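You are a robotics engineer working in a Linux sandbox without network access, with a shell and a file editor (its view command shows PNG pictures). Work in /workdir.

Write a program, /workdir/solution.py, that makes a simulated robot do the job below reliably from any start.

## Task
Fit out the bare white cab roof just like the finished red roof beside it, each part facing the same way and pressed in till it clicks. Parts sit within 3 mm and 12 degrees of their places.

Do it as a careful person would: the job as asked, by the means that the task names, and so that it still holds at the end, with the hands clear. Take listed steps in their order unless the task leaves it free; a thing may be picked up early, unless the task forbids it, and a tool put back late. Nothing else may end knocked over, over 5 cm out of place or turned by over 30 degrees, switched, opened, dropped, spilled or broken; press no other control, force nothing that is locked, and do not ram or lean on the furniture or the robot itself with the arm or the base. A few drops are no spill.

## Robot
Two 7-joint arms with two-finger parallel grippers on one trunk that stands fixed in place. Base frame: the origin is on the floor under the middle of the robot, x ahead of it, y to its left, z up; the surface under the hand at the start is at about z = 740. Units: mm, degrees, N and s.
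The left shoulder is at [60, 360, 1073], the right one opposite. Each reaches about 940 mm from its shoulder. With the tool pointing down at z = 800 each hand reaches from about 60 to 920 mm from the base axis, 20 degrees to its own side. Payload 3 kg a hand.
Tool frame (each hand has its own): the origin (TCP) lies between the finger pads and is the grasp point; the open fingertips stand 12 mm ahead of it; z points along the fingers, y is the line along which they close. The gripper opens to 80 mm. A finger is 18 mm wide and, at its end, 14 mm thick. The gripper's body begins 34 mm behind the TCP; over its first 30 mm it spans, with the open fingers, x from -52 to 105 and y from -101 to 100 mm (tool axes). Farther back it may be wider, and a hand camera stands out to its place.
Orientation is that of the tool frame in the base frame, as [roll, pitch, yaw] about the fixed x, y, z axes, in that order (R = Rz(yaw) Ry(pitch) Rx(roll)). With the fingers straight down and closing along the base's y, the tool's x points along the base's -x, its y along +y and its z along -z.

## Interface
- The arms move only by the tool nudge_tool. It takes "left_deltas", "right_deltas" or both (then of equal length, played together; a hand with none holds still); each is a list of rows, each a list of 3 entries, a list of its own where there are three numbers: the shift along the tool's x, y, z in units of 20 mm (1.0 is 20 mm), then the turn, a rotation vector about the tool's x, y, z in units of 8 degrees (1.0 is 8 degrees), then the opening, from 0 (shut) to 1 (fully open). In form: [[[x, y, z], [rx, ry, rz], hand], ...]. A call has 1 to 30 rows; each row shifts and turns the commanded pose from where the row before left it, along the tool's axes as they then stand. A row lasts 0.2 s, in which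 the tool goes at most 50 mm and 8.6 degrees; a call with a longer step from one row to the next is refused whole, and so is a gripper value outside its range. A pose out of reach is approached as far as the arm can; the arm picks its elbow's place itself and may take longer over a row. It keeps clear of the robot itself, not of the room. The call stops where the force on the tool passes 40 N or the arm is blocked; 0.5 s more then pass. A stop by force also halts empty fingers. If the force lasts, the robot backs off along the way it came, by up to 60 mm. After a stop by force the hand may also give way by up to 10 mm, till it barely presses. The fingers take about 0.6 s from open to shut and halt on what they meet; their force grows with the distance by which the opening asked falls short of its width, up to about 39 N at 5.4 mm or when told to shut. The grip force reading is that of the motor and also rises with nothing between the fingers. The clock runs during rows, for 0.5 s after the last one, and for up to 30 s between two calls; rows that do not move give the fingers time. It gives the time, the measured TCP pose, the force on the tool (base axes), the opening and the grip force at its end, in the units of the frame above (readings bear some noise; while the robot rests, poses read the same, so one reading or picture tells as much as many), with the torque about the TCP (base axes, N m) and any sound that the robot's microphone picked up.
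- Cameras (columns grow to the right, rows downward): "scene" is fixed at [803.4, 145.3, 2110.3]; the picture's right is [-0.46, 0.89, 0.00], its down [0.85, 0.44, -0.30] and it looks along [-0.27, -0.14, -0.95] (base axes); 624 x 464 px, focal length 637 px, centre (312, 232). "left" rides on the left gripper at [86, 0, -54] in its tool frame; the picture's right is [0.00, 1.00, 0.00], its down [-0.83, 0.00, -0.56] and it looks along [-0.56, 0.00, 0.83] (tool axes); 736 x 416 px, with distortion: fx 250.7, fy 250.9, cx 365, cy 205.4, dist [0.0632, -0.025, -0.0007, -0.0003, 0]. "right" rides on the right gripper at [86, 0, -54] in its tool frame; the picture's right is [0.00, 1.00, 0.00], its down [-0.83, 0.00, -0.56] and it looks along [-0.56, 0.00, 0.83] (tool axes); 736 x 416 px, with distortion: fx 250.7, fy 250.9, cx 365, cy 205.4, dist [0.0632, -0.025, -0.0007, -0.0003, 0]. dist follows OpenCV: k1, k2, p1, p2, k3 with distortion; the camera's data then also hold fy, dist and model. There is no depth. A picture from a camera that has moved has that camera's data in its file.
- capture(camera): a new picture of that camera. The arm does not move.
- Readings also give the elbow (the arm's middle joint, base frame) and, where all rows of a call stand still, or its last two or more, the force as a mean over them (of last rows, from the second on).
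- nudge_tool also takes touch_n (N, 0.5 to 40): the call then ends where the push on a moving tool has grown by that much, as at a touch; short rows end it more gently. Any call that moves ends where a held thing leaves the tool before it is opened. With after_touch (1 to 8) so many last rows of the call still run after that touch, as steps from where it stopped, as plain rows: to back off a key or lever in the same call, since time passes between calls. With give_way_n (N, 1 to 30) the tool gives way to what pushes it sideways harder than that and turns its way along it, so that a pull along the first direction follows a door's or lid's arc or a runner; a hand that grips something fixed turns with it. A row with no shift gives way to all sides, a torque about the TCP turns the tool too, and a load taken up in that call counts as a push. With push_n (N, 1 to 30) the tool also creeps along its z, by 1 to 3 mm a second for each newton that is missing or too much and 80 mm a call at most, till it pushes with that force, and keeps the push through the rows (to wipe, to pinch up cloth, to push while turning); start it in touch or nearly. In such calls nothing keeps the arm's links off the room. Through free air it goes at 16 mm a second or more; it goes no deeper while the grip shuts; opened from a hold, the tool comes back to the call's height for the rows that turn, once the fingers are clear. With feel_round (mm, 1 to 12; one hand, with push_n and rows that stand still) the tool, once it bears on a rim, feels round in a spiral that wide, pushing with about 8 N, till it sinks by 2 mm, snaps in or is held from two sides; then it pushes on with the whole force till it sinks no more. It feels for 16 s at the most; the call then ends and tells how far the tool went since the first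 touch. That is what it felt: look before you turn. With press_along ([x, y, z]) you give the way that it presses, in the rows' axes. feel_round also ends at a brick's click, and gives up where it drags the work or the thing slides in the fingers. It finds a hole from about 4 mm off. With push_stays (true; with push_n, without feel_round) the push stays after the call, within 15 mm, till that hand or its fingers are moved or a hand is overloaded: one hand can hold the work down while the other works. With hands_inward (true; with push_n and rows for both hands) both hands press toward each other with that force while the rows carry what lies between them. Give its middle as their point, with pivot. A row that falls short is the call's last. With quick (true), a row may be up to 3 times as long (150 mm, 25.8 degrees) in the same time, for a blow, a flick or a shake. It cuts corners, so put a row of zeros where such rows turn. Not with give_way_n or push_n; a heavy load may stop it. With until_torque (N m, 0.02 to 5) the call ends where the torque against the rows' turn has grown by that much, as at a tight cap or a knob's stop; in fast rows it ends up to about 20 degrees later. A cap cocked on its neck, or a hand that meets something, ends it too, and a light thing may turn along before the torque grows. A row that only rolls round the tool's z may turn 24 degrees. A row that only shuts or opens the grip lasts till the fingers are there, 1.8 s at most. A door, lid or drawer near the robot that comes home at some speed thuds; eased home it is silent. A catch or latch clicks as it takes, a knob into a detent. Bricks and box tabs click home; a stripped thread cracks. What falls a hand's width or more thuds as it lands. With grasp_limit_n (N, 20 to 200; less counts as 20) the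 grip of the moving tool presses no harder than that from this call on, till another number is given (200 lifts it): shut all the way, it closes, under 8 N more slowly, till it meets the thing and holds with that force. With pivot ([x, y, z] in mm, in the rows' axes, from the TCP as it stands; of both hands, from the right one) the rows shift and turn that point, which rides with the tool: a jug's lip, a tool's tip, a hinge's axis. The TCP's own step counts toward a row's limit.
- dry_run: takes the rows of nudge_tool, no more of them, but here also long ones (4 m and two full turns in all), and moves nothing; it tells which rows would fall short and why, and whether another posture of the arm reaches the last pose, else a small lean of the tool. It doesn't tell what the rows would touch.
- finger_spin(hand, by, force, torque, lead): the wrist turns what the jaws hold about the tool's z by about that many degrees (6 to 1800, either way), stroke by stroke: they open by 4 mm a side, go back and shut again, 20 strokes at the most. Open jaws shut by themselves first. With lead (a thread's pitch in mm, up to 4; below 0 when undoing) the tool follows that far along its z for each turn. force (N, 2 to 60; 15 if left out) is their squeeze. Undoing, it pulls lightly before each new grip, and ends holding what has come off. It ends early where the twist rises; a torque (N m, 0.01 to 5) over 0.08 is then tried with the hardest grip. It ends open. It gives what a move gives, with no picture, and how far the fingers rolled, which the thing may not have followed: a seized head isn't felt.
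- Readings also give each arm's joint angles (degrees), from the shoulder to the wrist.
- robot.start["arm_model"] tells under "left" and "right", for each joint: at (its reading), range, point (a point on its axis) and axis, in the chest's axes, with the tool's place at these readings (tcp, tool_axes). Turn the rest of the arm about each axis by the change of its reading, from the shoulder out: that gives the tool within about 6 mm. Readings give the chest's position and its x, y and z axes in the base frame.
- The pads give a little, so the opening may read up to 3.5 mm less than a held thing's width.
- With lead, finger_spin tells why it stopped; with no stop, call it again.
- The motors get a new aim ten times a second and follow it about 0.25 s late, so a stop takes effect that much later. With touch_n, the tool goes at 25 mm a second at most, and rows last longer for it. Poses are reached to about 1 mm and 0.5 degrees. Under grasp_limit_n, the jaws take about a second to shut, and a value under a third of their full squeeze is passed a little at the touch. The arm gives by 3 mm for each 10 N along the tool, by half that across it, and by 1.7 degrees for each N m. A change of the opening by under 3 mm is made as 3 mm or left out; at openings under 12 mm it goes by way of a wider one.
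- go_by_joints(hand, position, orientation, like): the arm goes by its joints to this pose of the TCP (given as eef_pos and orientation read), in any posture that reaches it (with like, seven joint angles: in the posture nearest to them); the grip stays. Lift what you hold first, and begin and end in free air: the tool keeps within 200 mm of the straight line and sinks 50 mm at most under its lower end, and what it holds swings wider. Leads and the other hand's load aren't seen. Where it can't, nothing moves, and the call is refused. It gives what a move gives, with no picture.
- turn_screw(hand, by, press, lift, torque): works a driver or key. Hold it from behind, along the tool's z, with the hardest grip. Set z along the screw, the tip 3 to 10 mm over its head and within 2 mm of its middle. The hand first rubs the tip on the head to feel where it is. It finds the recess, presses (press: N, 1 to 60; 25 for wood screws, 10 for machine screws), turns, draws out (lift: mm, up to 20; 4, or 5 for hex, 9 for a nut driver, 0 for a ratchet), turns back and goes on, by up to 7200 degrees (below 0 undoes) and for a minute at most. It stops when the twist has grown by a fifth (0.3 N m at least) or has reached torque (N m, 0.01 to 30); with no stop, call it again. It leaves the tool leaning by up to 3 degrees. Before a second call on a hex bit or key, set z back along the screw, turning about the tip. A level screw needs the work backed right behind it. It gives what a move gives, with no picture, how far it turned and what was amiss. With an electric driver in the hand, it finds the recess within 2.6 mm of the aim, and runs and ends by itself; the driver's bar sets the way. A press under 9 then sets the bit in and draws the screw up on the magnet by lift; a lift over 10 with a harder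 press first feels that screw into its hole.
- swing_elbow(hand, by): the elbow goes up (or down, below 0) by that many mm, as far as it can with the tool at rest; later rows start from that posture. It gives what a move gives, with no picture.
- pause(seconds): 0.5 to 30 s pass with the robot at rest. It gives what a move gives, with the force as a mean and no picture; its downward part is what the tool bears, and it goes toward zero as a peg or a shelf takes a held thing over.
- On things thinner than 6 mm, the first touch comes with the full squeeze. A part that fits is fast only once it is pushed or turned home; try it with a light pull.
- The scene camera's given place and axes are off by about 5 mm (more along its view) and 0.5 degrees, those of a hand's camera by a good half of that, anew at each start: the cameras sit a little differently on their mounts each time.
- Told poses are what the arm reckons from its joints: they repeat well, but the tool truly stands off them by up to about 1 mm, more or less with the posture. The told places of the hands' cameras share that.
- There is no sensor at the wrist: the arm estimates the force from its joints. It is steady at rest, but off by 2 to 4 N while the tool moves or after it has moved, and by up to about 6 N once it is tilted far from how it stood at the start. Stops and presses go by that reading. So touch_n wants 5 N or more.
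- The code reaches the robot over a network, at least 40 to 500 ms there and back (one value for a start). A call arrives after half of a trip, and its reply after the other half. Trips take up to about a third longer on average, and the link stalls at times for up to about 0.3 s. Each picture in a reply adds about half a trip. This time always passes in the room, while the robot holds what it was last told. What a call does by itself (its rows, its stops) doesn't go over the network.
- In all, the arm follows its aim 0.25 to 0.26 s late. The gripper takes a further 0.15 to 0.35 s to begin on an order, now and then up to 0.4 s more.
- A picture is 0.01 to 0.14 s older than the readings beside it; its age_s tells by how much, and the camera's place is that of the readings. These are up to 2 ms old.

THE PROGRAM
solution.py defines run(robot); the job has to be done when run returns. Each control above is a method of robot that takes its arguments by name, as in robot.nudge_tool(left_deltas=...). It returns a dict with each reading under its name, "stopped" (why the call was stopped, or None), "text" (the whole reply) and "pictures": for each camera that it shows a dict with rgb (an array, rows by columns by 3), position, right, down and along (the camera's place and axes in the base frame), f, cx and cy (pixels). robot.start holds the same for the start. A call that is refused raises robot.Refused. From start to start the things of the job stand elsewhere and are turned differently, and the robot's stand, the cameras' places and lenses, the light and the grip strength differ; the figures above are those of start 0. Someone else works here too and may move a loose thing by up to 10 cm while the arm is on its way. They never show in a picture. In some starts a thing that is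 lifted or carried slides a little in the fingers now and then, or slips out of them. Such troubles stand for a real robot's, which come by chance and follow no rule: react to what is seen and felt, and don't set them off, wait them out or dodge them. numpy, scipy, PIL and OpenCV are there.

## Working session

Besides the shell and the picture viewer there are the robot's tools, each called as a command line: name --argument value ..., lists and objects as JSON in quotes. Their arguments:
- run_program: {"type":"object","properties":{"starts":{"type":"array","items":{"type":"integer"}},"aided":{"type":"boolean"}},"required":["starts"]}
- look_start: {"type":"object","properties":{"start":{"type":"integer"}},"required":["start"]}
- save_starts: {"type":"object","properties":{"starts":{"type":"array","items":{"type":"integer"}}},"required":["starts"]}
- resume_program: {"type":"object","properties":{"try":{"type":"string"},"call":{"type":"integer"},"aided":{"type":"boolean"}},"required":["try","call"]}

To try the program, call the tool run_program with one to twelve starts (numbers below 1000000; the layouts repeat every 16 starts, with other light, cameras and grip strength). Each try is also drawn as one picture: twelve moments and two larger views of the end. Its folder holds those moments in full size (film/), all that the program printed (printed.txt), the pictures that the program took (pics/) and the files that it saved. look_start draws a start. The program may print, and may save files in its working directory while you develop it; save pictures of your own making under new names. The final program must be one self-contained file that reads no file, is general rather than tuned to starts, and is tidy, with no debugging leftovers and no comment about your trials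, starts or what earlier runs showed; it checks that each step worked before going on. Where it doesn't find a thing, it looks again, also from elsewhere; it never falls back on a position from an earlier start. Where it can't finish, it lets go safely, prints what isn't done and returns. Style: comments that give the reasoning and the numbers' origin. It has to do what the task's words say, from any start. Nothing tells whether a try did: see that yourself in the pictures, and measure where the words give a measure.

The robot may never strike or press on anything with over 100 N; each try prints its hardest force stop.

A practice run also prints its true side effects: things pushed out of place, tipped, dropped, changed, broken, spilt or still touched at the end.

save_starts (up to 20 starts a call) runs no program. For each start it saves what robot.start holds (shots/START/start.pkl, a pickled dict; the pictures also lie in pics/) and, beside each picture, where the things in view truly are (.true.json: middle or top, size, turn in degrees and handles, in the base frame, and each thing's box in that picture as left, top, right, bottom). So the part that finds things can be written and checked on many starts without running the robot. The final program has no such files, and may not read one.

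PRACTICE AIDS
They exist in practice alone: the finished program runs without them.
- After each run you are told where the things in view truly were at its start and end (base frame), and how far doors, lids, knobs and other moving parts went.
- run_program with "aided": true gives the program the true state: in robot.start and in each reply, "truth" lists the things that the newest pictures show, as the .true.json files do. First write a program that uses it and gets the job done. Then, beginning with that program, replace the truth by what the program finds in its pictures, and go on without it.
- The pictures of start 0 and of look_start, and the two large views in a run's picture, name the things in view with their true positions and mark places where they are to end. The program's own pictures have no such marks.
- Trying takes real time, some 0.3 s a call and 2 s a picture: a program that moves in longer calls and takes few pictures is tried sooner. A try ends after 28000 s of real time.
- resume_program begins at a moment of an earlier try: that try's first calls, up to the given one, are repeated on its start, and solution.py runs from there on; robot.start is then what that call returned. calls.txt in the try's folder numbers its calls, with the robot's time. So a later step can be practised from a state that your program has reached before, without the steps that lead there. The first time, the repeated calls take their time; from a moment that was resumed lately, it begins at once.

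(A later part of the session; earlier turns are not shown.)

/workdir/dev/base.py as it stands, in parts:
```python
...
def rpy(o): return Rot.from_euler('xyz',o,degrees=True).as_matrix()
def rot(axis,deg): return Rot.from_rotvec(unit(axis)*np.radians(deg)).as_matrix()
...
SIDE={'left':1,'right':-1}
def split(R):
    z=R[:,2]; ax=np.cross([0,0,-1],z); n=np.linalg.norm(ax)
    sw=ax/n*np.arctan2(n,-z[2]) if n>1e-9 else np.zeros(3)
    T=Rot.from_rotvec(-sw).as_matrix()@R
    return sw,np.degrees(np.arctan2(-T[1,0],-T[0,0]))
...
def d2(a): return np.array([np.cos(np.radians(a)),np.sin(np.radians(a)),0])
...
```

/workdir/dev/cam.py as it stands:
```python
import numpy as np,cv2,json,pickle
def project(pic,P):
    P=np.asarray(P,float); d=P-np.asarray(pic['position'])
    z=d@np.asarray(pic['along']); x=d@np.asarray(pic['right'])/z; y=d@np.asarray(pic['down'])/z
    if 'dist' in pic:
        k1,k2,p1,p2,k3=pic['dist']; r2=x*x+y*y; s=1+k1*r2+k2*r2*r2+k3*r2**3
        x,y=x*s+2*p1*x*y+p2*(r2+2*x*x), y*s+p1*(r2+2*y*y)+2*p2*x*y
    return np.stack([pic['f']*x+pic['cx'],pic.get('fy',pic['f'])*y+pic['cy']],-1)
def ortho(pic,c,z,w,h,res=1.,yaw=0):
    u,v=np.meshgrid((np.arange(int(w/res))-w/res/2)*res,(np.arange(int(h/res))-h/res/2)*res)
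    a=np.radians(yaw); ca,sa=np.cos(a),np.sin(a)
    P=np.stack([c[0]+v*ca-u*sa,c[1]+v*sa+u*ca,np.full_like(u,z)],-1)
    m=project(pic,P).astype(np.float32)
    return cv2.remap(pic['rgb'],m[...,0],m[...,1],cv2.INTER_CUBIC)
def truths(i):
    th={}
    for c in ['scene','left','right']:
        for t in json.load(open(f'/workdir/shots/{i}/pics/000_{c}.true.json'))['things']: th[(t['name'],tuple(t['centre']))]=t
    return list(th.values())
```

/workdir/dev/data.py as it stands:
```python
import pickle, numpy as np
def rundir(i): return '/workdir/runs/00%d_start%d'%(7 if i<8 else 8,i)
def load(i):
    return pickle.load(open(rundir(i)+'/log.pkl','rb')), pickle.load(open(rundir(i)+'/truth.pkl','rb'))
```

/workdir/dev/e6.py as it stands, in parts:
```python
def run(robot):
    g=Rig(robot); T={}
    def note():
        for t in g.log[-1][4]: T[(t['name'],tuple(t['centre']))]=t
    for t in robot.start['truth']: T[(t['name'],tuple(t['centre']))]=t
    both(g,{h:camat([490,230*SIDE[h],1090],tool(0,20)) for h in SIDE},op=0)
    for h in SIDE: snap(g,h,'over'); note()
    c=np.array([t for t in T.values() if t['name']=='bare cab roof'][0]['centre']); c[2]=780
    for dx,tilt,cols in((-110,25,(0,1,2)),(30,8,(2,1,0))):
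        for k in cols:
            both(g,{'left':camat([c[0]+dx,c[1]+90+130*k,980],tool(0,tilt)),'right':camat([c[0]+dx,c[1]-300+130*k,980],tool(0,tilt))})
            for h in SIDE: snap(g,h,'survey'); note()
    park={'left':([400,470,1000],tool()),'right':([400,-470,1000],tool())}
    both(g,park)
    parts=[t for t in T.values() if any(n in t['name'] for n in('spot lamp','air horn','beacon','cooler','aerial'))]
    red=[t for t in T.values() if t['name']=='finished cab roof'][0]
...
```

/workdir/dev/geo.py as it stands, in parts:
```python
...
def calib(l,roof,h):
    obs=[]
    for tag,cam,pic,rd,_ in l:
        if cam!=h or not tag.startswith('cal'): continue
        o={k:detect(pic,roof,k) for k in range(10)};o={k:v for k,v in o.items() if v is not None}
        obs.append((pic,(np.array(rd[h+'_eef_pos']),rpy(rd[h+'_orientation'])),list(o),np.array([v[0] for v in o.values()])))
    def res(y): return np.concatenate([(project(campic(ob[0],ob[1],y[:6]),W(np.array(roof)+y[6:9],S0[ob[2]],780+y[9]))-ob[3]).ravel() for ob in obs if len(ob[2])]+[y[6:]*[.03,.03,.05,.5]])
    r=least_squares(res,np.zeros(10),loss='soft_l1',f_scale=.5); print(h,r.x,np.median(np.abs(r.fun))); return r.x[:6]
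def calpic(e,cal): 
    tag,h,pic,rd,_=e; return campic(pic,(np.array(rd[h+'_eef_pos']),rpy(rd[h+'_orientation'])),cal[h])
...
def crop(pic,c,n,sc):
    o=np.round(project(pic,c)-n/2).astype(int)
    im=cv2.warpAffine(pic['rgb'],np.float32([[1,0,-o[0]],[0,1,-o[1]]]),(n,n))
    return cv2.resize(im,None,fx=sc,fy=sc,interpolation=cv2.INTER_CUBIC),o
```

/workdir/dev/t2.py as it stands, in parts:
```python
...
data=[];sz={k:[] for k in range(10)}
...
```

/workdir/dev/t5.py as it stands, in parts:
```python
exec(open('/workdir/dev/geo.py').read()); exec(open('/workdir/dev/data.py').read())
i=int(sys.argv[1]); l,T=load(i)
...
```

View /workdir/v/a.png

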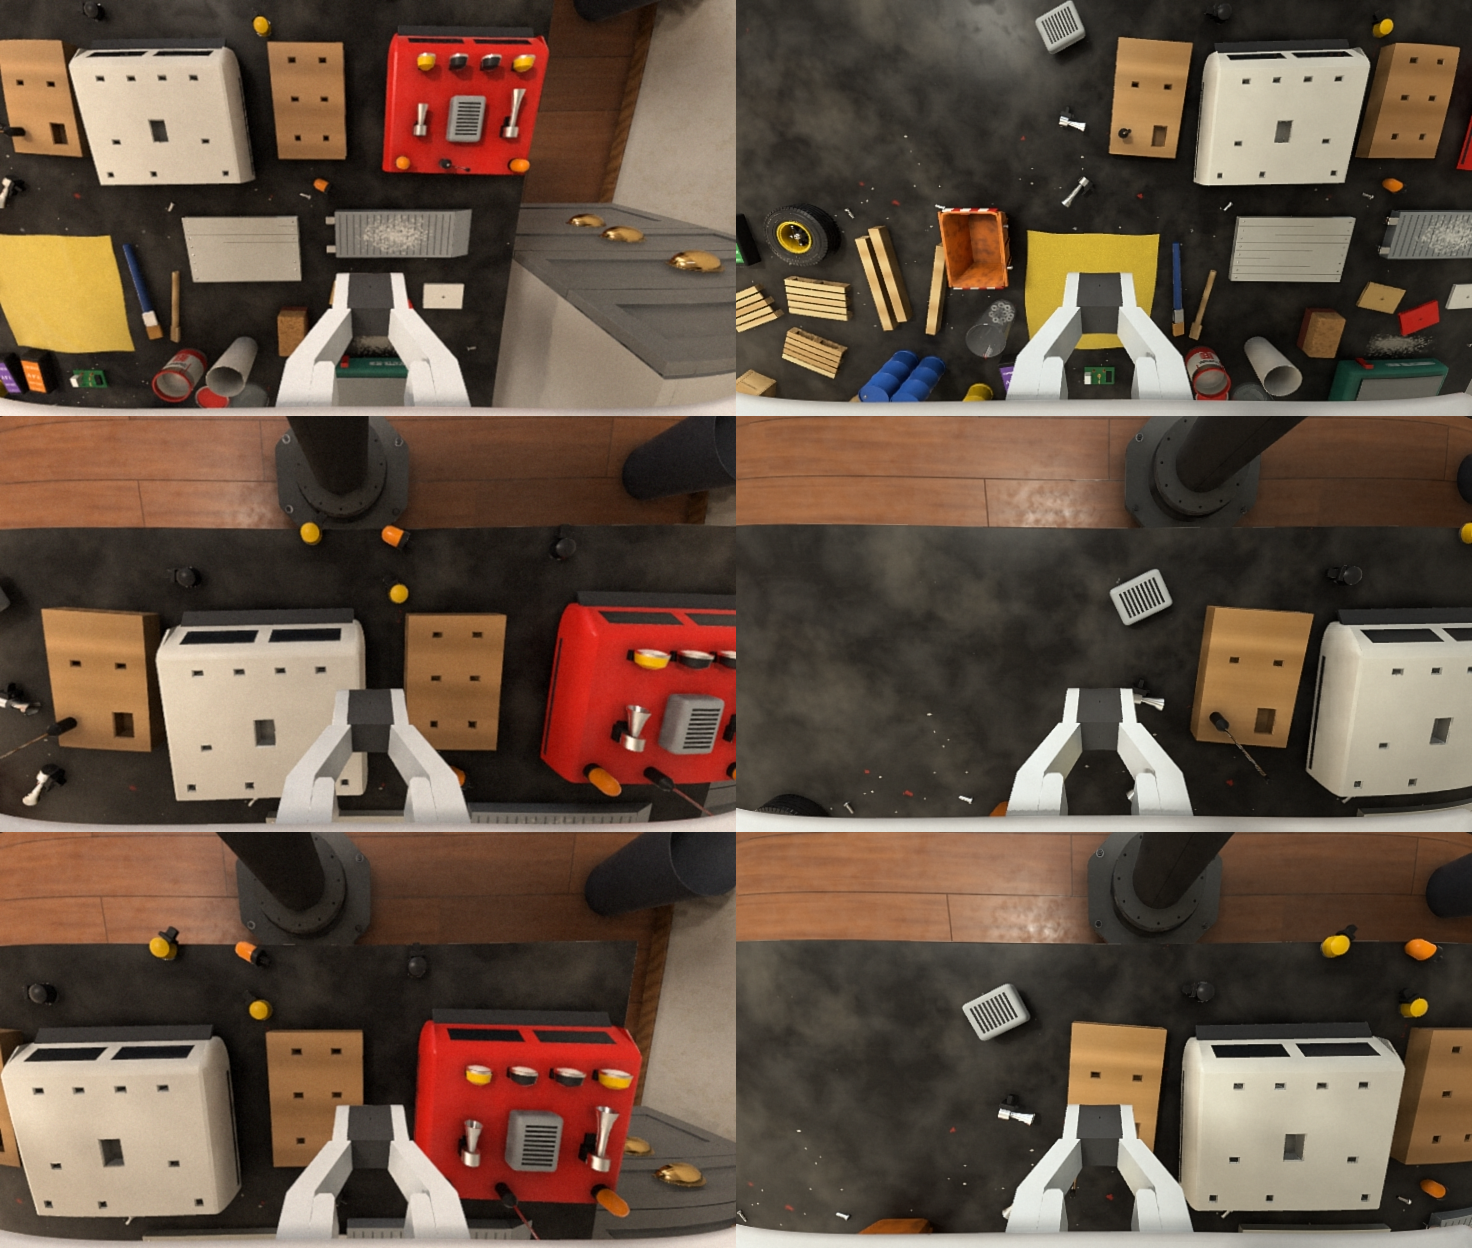

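```bash
cd /workdir && cat > dev/t6.py <<'EOF'
exec(open('/workdir/dev/geo.py').read()); exec(open('/workdir/dev/data.py').read())
ims=[]
for i in range(int(sys.argv[1]),int(sys.argv[2])):
    l,T=load(i)
    for tag,cam,pic,rd,_ in l:
        if tag.startswith('close') and sys.argv[3] in tag:
            x,y=map(int,tag.split()[-2:])
            im,o=crop(pic,[x,y,746],int(sys.argv[4]),150/int(sys.argv[4]))
            if sys.argv[3]=='lamp' and ((im[...,0].astype(int)-im[...,2])>120).mean()>.05: continue
            im=(255*(im/255.)**.6).astype(np.uint8)
            cv2.putText(im,str(i),(2,12),0,.4,(0,255,0)); ims.append(im)
while len(ims)%10: ims.append(ims[0]*0)
cv2.imwrite('v/a.png',np.vstack([np.hstack(ims[k:k+10]) for k in range(0,len(ims),10)])[...,::-1])
EOF
python3 dev/t6.py 0 16 lamp 80
```

```text
(no output)
```

View /workdir/v/a.png

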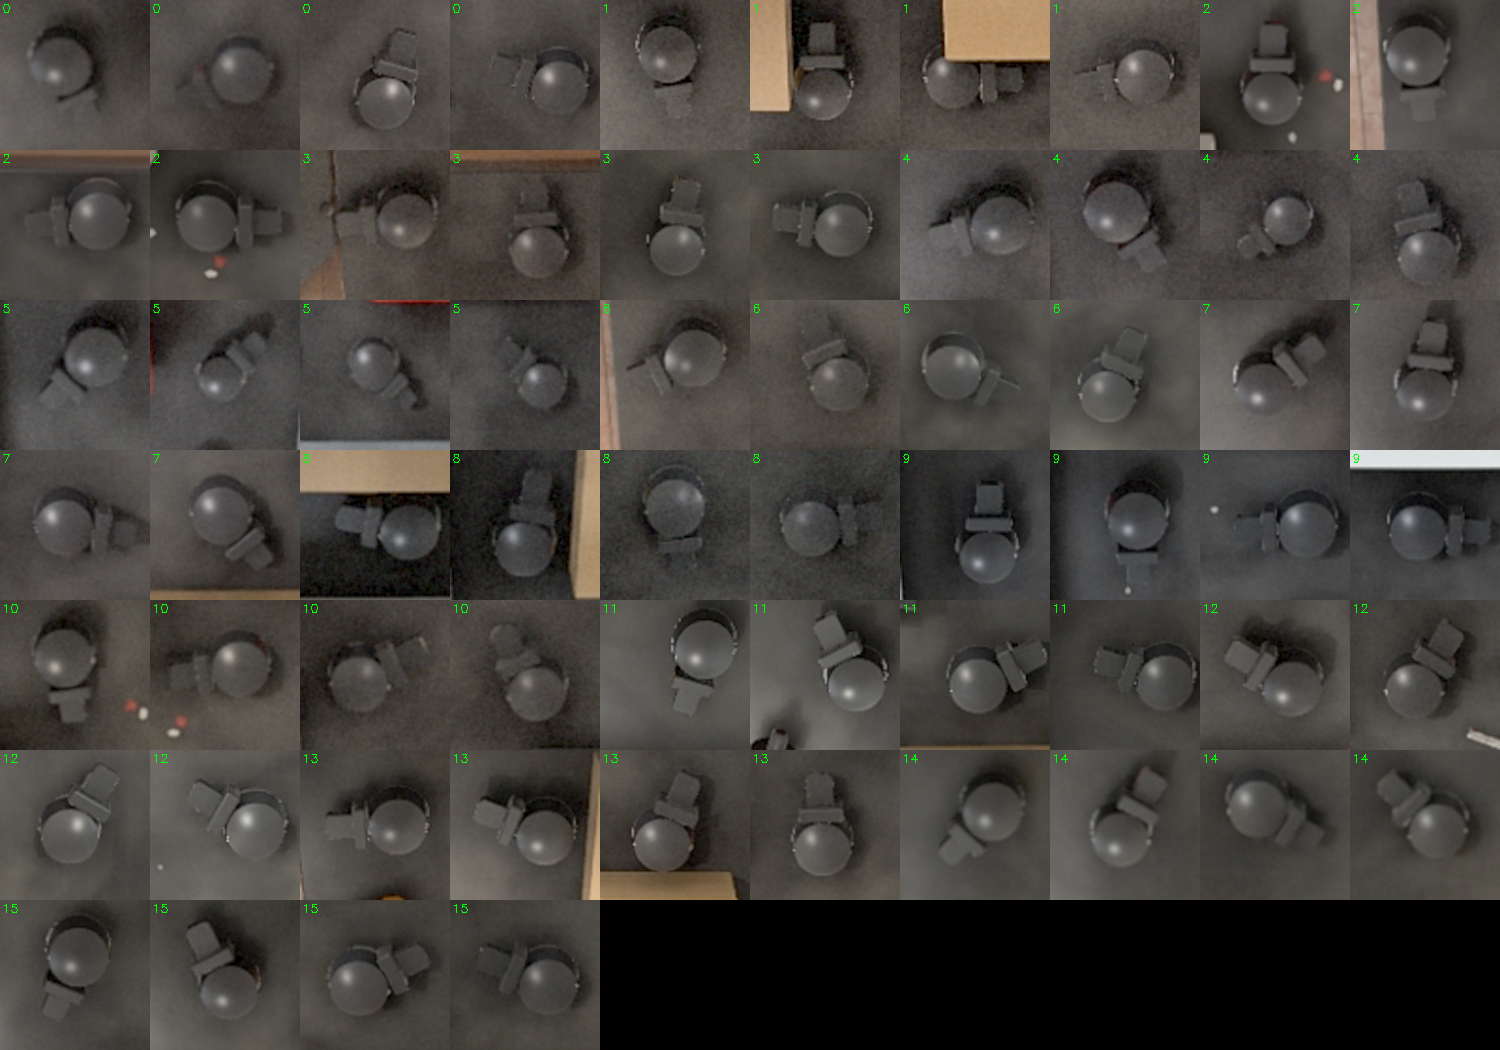

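```bash
cd /workdir && cat > dev/t7.py <<'EOF'
exec(open('/workdir/dev/geo.py').read()); exec(open('/workdir/dev/data.py').read())
i=6; l,T=load(i); r=[t for t in T if t['name']=='bare cab roof'][0]; roof=[*r['centre'][:2],r['yaw']]
cal={h:calib(l,roof,h) for h in SIDE}
ims=[]
for k in (3,):
  e=l[k]; pic=calpic(e,cal); h=e[1]; p=np.array(e[3][h+'_eef_pos']); R=rpy(e[3][h+'_orientation'])
  for x0 in(9,11):
    res=.12
    y,z=np.meshgrid(np.arange(-40,40,res),np.arange(20,-50,-res))
    m=project(pic,np.stack([0*y+x0,y,z],-1)@R.T+p).astype(np.float32)
    im=cv2.remap(pic['rgb'],m[...,0],m[...,1],cv2.INTER_CUBIC)
    for v in range(-40,41,10):
        c=int((v+40)/res); cv2.line(im,(c,0),(c,999),(0,255,0)); cv2.putText(im,str(v),(c+2,12),0,.4,(0,255,0))
    for v in range(-50,21,10):
        c=int((20-v)/res); cv2.line(im,(0,c),(999,c),(0,255,0)); cv2.putText(im,str(v),(2,c-2),0,.4,(0,255,0))
    ims.append(im)
cv2.imwrite('v/a.png',np.hstack(ims)[...,::-1])
EOF
python3 dev/t7.py
```

```text
left [-2.57 -0.64 -0.05 -0.12 -0.12 -0.04 -0.24 -0.46 -0.02 -0.67] 0.09784277093655191
right [ 2.78  2.2  -3.69 -0.1  -0.16  0.18 -0.36 -0.   -0.07 -0.1 ] 0.1497057244249902
```

View /workdir/v/a.png

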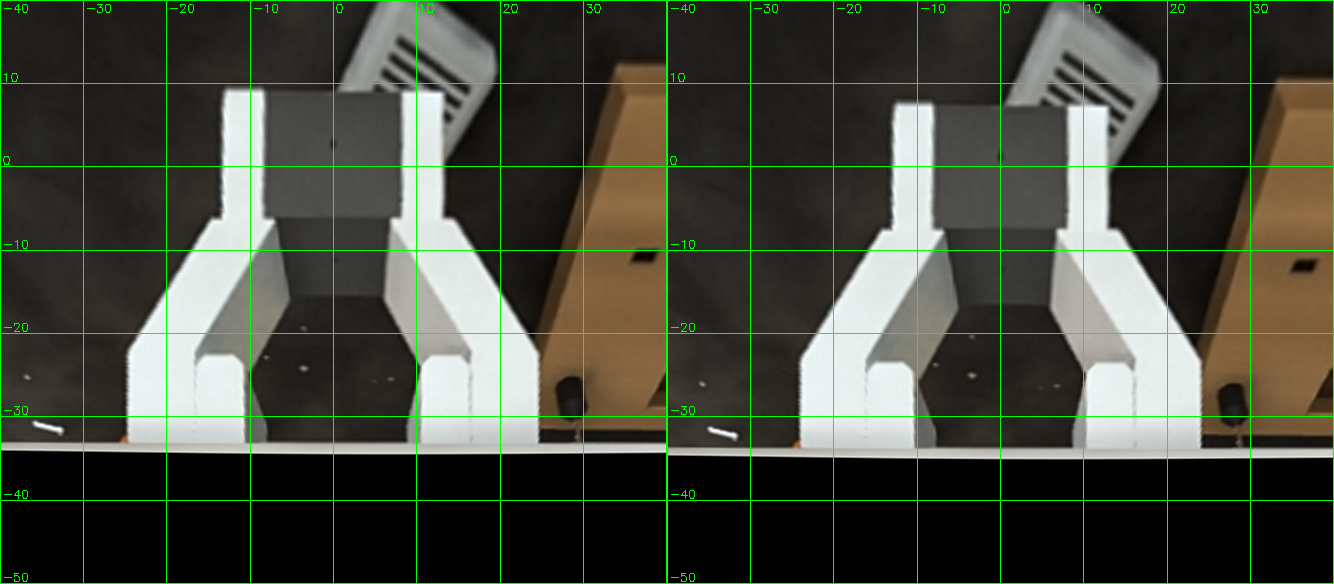

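```bash
cd /workdir && sed -i 's/^            im=(255.*$/            if sys.argv[3]=="lamp": im=(255*(im\/255.)**.6).astype(np.uint8)/' dev/t6.py && python3 dev/t6.py 0 16 horn 120
```

```text
(no output)
```

View /workdir/v/a.png

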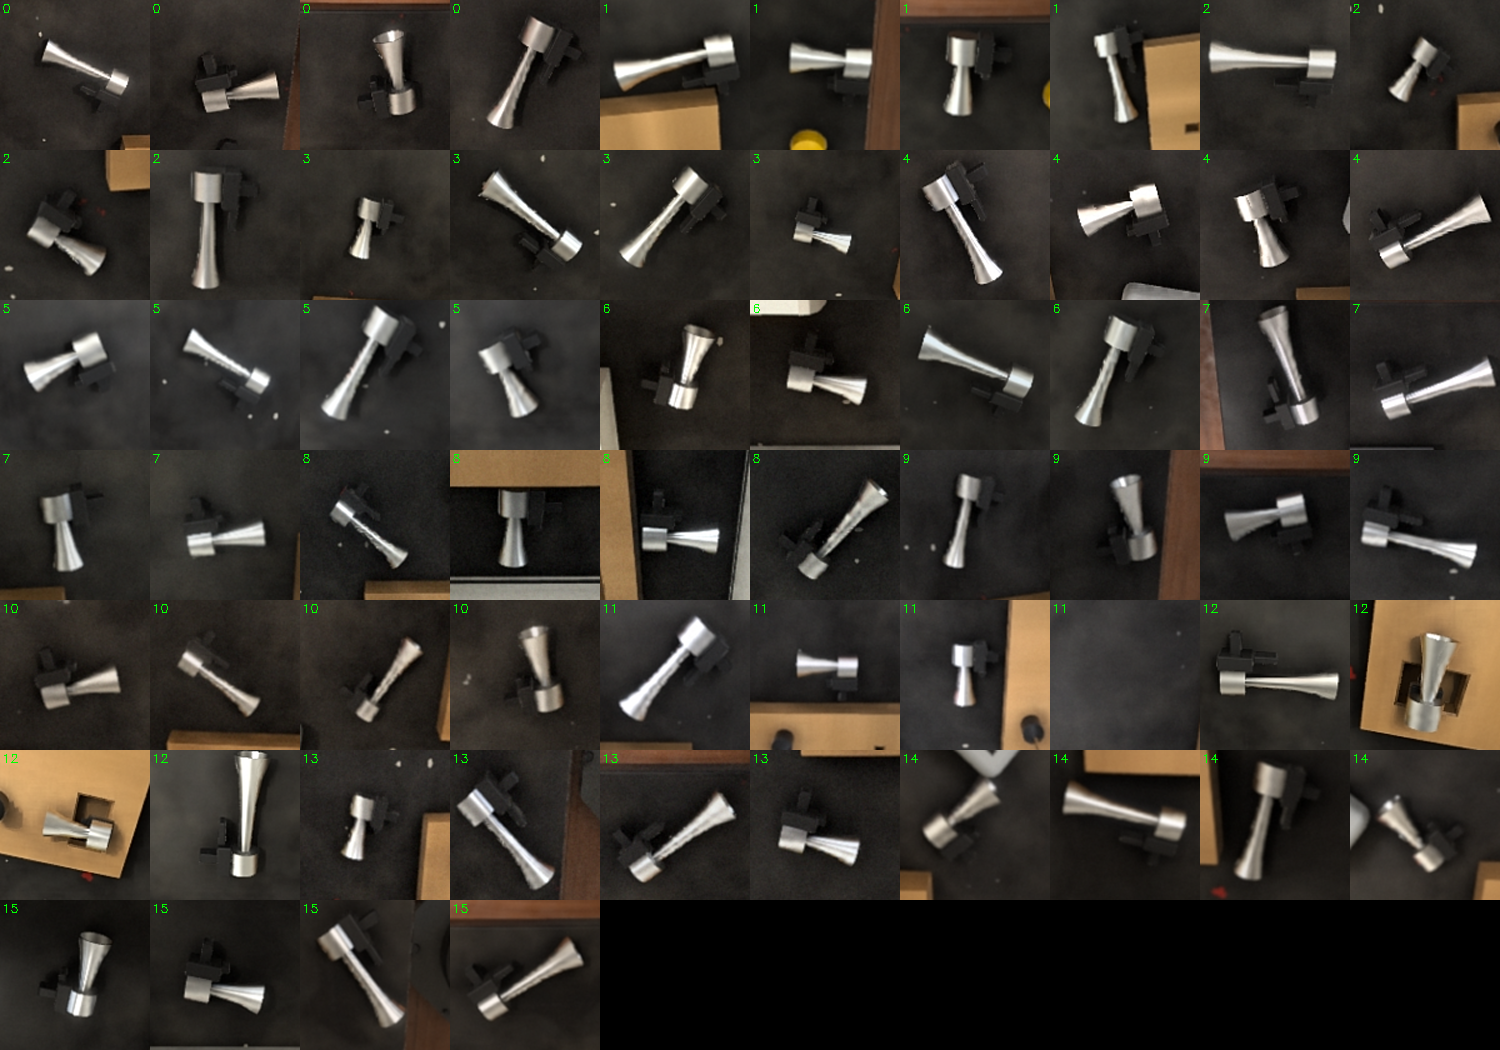

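```bash
cd /workdir && cat > dev/t8.py <<'EOF'
exec(open('/workdir/dev/geo.py').read()); exec(open('/workdir/dev/data.py').read())
def px(pic,P,n=1):
    u,v=project(pic,P).round().astype(int)
    if not(n<=u<736-n and n<=v<270) and P[2]<800: return None
    return np.median(pic['rgb'][v-n:v+n+1,u-n:u+n+1].reshape(-1,3),0)
S={}
for i in range(16):
    l,T=load(i)
    for h in SIDE:
        F=[];tb=[]
        for tag,cam,pic,rd,_ in l:
            if cam!=h: continue
            p=np.array(rd[h+'_eef_pos']); R=rpy(rd[h+'_orientation'])
            f=np.mean([px(pic,p+R@[10.5,s*20,-26]) for s in(1,-1)],0); F.append(f)
            wb=f.mean()/f
            for t in T:
                n=t['name']; c=np.array(t['centre'],float)
                if n in('bare cab roof','finished cab roof'): c=c+rot([0,0,1],t['yaw'])@[30,-10,0]; c[2]=780
                elif 'block' in n: c=c+rot([0,0,1],t['yaw'])@[0,-20,0]; c[2]=758
                elif n=='spot lamp': c=c-6*d2(t['yaw']+90)+[0,0,4]
                elif n=='roof cooler': c=c+15.5*d2(t['yaw']); c[2]=763
                elif n in('beacon','spare floor panel','yellow duster'): pass
                else: continue
                if np.linalg.norm((c-pic['position'])[:2])>130: continue
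                v=px(pic,c)
                if v is None: continue
                if n=='spot lamp' and v[0]<v[2]*2: n='black'
                S.setdefault(n,[]).append(np.r_[v*wb,v.max()/f.mean()])
        F=np.array(F); print(i,h,np.percentile(F.mean(1),[0,50,100]).round(),np.median(F/F.mean(1)[:,None],0),(F/F.mean(1)[:,None]).std(0))
for n,v in S.items():
    v=np.array(v); q=[3,15,50,85,97]
    print(n,len(v),'max',np.percentile(v[:,:3].max(1),q).round(),'rel',np.percentile(v[:,3],q),'G/R',np.percentile(v[:,1]/v[:,0],q),'B/R',np.percentile(v[:,2]/v[:,0],q))
EOF
python3 dev/t8.py
```

```text
0 left [113. 177. 242.] [1.01 0.99 0.99] [0.04 0.   0.04]
0 right [107. 165. 254.] [1.06 1.   0.94] [0.06 0.02 0.06]
1 left [ 98. 152. 244.] [1.05 1.   0.95] [0.04 0.01 0.04]
1 right [162. 210. 254.] [0.99 1.01 1.  ] [0.02 0.01 0.02]
2 left [116. 192. 254.] [1.01 1.   0.99] [0.04 0.01 0.04]
2 right [172. 216. 250.] [1.01 1.   0.99] [0.01 0.01 0.02]
3 left [107. 151. 223.] [1.05 1.   0.95] [0.04 0.01 0.04]
3 right [126. 149. 200.] [1.01 1.02 0.98] [0.03 0.   0.04]
4 left [102. 177. 238.] [1.   0.99 1.02] [0.03 0.   0.03]
4 right [177. 213. 255.] [1. 1. 1.] [0.02 0.   0.03]
5 left [106. 176. 244.] [1. 1. 1.] [0.02 0.01 0.03]
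5 right [182. 216. 254.] [0.99 1.01 1.01] [0.01 0.   0.02]
6 left [119. 223. 252.] [1.02 1.01 0.98] [0.04 0.01 0.04]
6 right [161. 220. 238.] [0.98 1.01 1.01] [0.02 0.   0.02]
7 left [119. 171. 254.] [1.01 0.99 0.99] [0.04 0.01 0.04]
7 right [127. 192. 230.] [0.99 1.02 1.  ] [0.01 0.01 0.02]
8 left [108. 192. 247.] [0.96 1.   1.03] [0.03 0.   0.03]
8 right [133. 183. 236.] [0.98 1.01 1.01] [0.02 0.   0.02]
9 left [ 98. 120. 205.] [0.98 1.   1.03] [0.04 0.01 0.03]
9 right [144. 203. 255.] [0.99 1.   1.01] [0.01 0.   0.01]
10 left [110. 157. 232.] [1.05 1.01 0.95] [0.04 0.01 0.04]
10 right [153. 174. 254.] [1.04 1.   0.96] [0.02 0.   0.02]
11 left [ 96. 139. 198.] [1.03 1.01 0.96] [0.08 0.02 0.07]
11 right [183. 225. 255.] [0.98 0.99 1.03] [0.01 0.   0.01]
12 left [118. 190. 248.] [1.02 1.01 0.98] [0.03 0.01 0.03]
12 right [171. 199. 255.] [1.   1.01 0.99] [0.01 0.01 0.02]
13 left [126. 211. 255.] [1.02 1.   0.97] [0.04 0.01 0.04]
13 right [181. 225. 254.] [0.99 1.   1.01] [0.02 0.   0.02]
14 left [ 99. 154. 224.] [1.01 1.01 0.97] [0.03 0.   0.03]
14 right [172. 215. 255.] [1.03 1.   0.97] [0.02 0.   0.02]
15 left [117. 191. 236.] [1.02 1.01 0.98] [0.04 0.   0.04]
15 right [110. 143. 210.] [1.03 1.   0.97] [0.02 0.   0.02]
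lamp block 120 max [115. 137. 158. 178. 189.] rel [0.62 0.69 0.98 1.5  1.7 ] G/R [0.71 0.73 0.75 0.84 0.9 ] B/R [0.43 0.45 0.5  0.6  0.76]
finished cab roof 41 max [114. 169. 183. 198. 220.] rel [0.67 0.77 0.85 1.1  1.35] G/R [0.18 0.19 0.2  0.23 0.28] B/R [0.13 0.14 0.16 0.2  0.26]
spot lamp 241 max [131. 174. 209. 233. 247.] rel [0.78 0.92 1.25 1.82 2.08] G/R [0.74 0.76 0.78 0.84 0.9 ] B/R [0.   0.01 0.06 0.19 0.35]
black 250 max [ 24.  31.  39.  52. 112.] rel [0.13 0.16 0.23 0.4  0.83] G/R [0.91 0.94 0.98 1.04 1.11] B/R [0.83 0.89 0.96 1.09 1.21]
beacon 220 max [ 21.  41. 184. 229. 243.] rel [0.15 0.25 1.   1.65 2.02] G/R [0.45 0.52 0.57 0.81 0.99] B/R [0.   0.04 0.13 0.64 0.99]
bare cab roof 147 max [178. 194. 219. 248. 263.] rel [0.86 0.93 1.14 1.6  2.09] G/R [0.95 0.96 0.98 1.02 1.05] B/R [0.87 0.89 0.95 1.04 1.13]
roof cooler 83 max [ 35.  91. 154. 192. 204.] rel [0.19 0.54 0.8  1.03 1.37] G/R [0.95 0.98 1.01 1.04 1.06] B/R [0.89 0.93 1.   1.05 1.15]
horn block 85 max [131. 143. 164. 184. 209.] rel [0.63 0.7  0.82 1.   1.34] G/R [0.7  0.72 0.74 0.76 0.78] B/R [0.41 0.43 0.46 0.49 0.55]
spare floor panel 4 max [134. 138. 148. 193. 221.] rel [1.26 1.26 1.38 1.67 1.79] G/R [0.99 1.01 1.04 1.06 1.07] B/R [0.97 0.99 1.05 1.08 1.08]
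```

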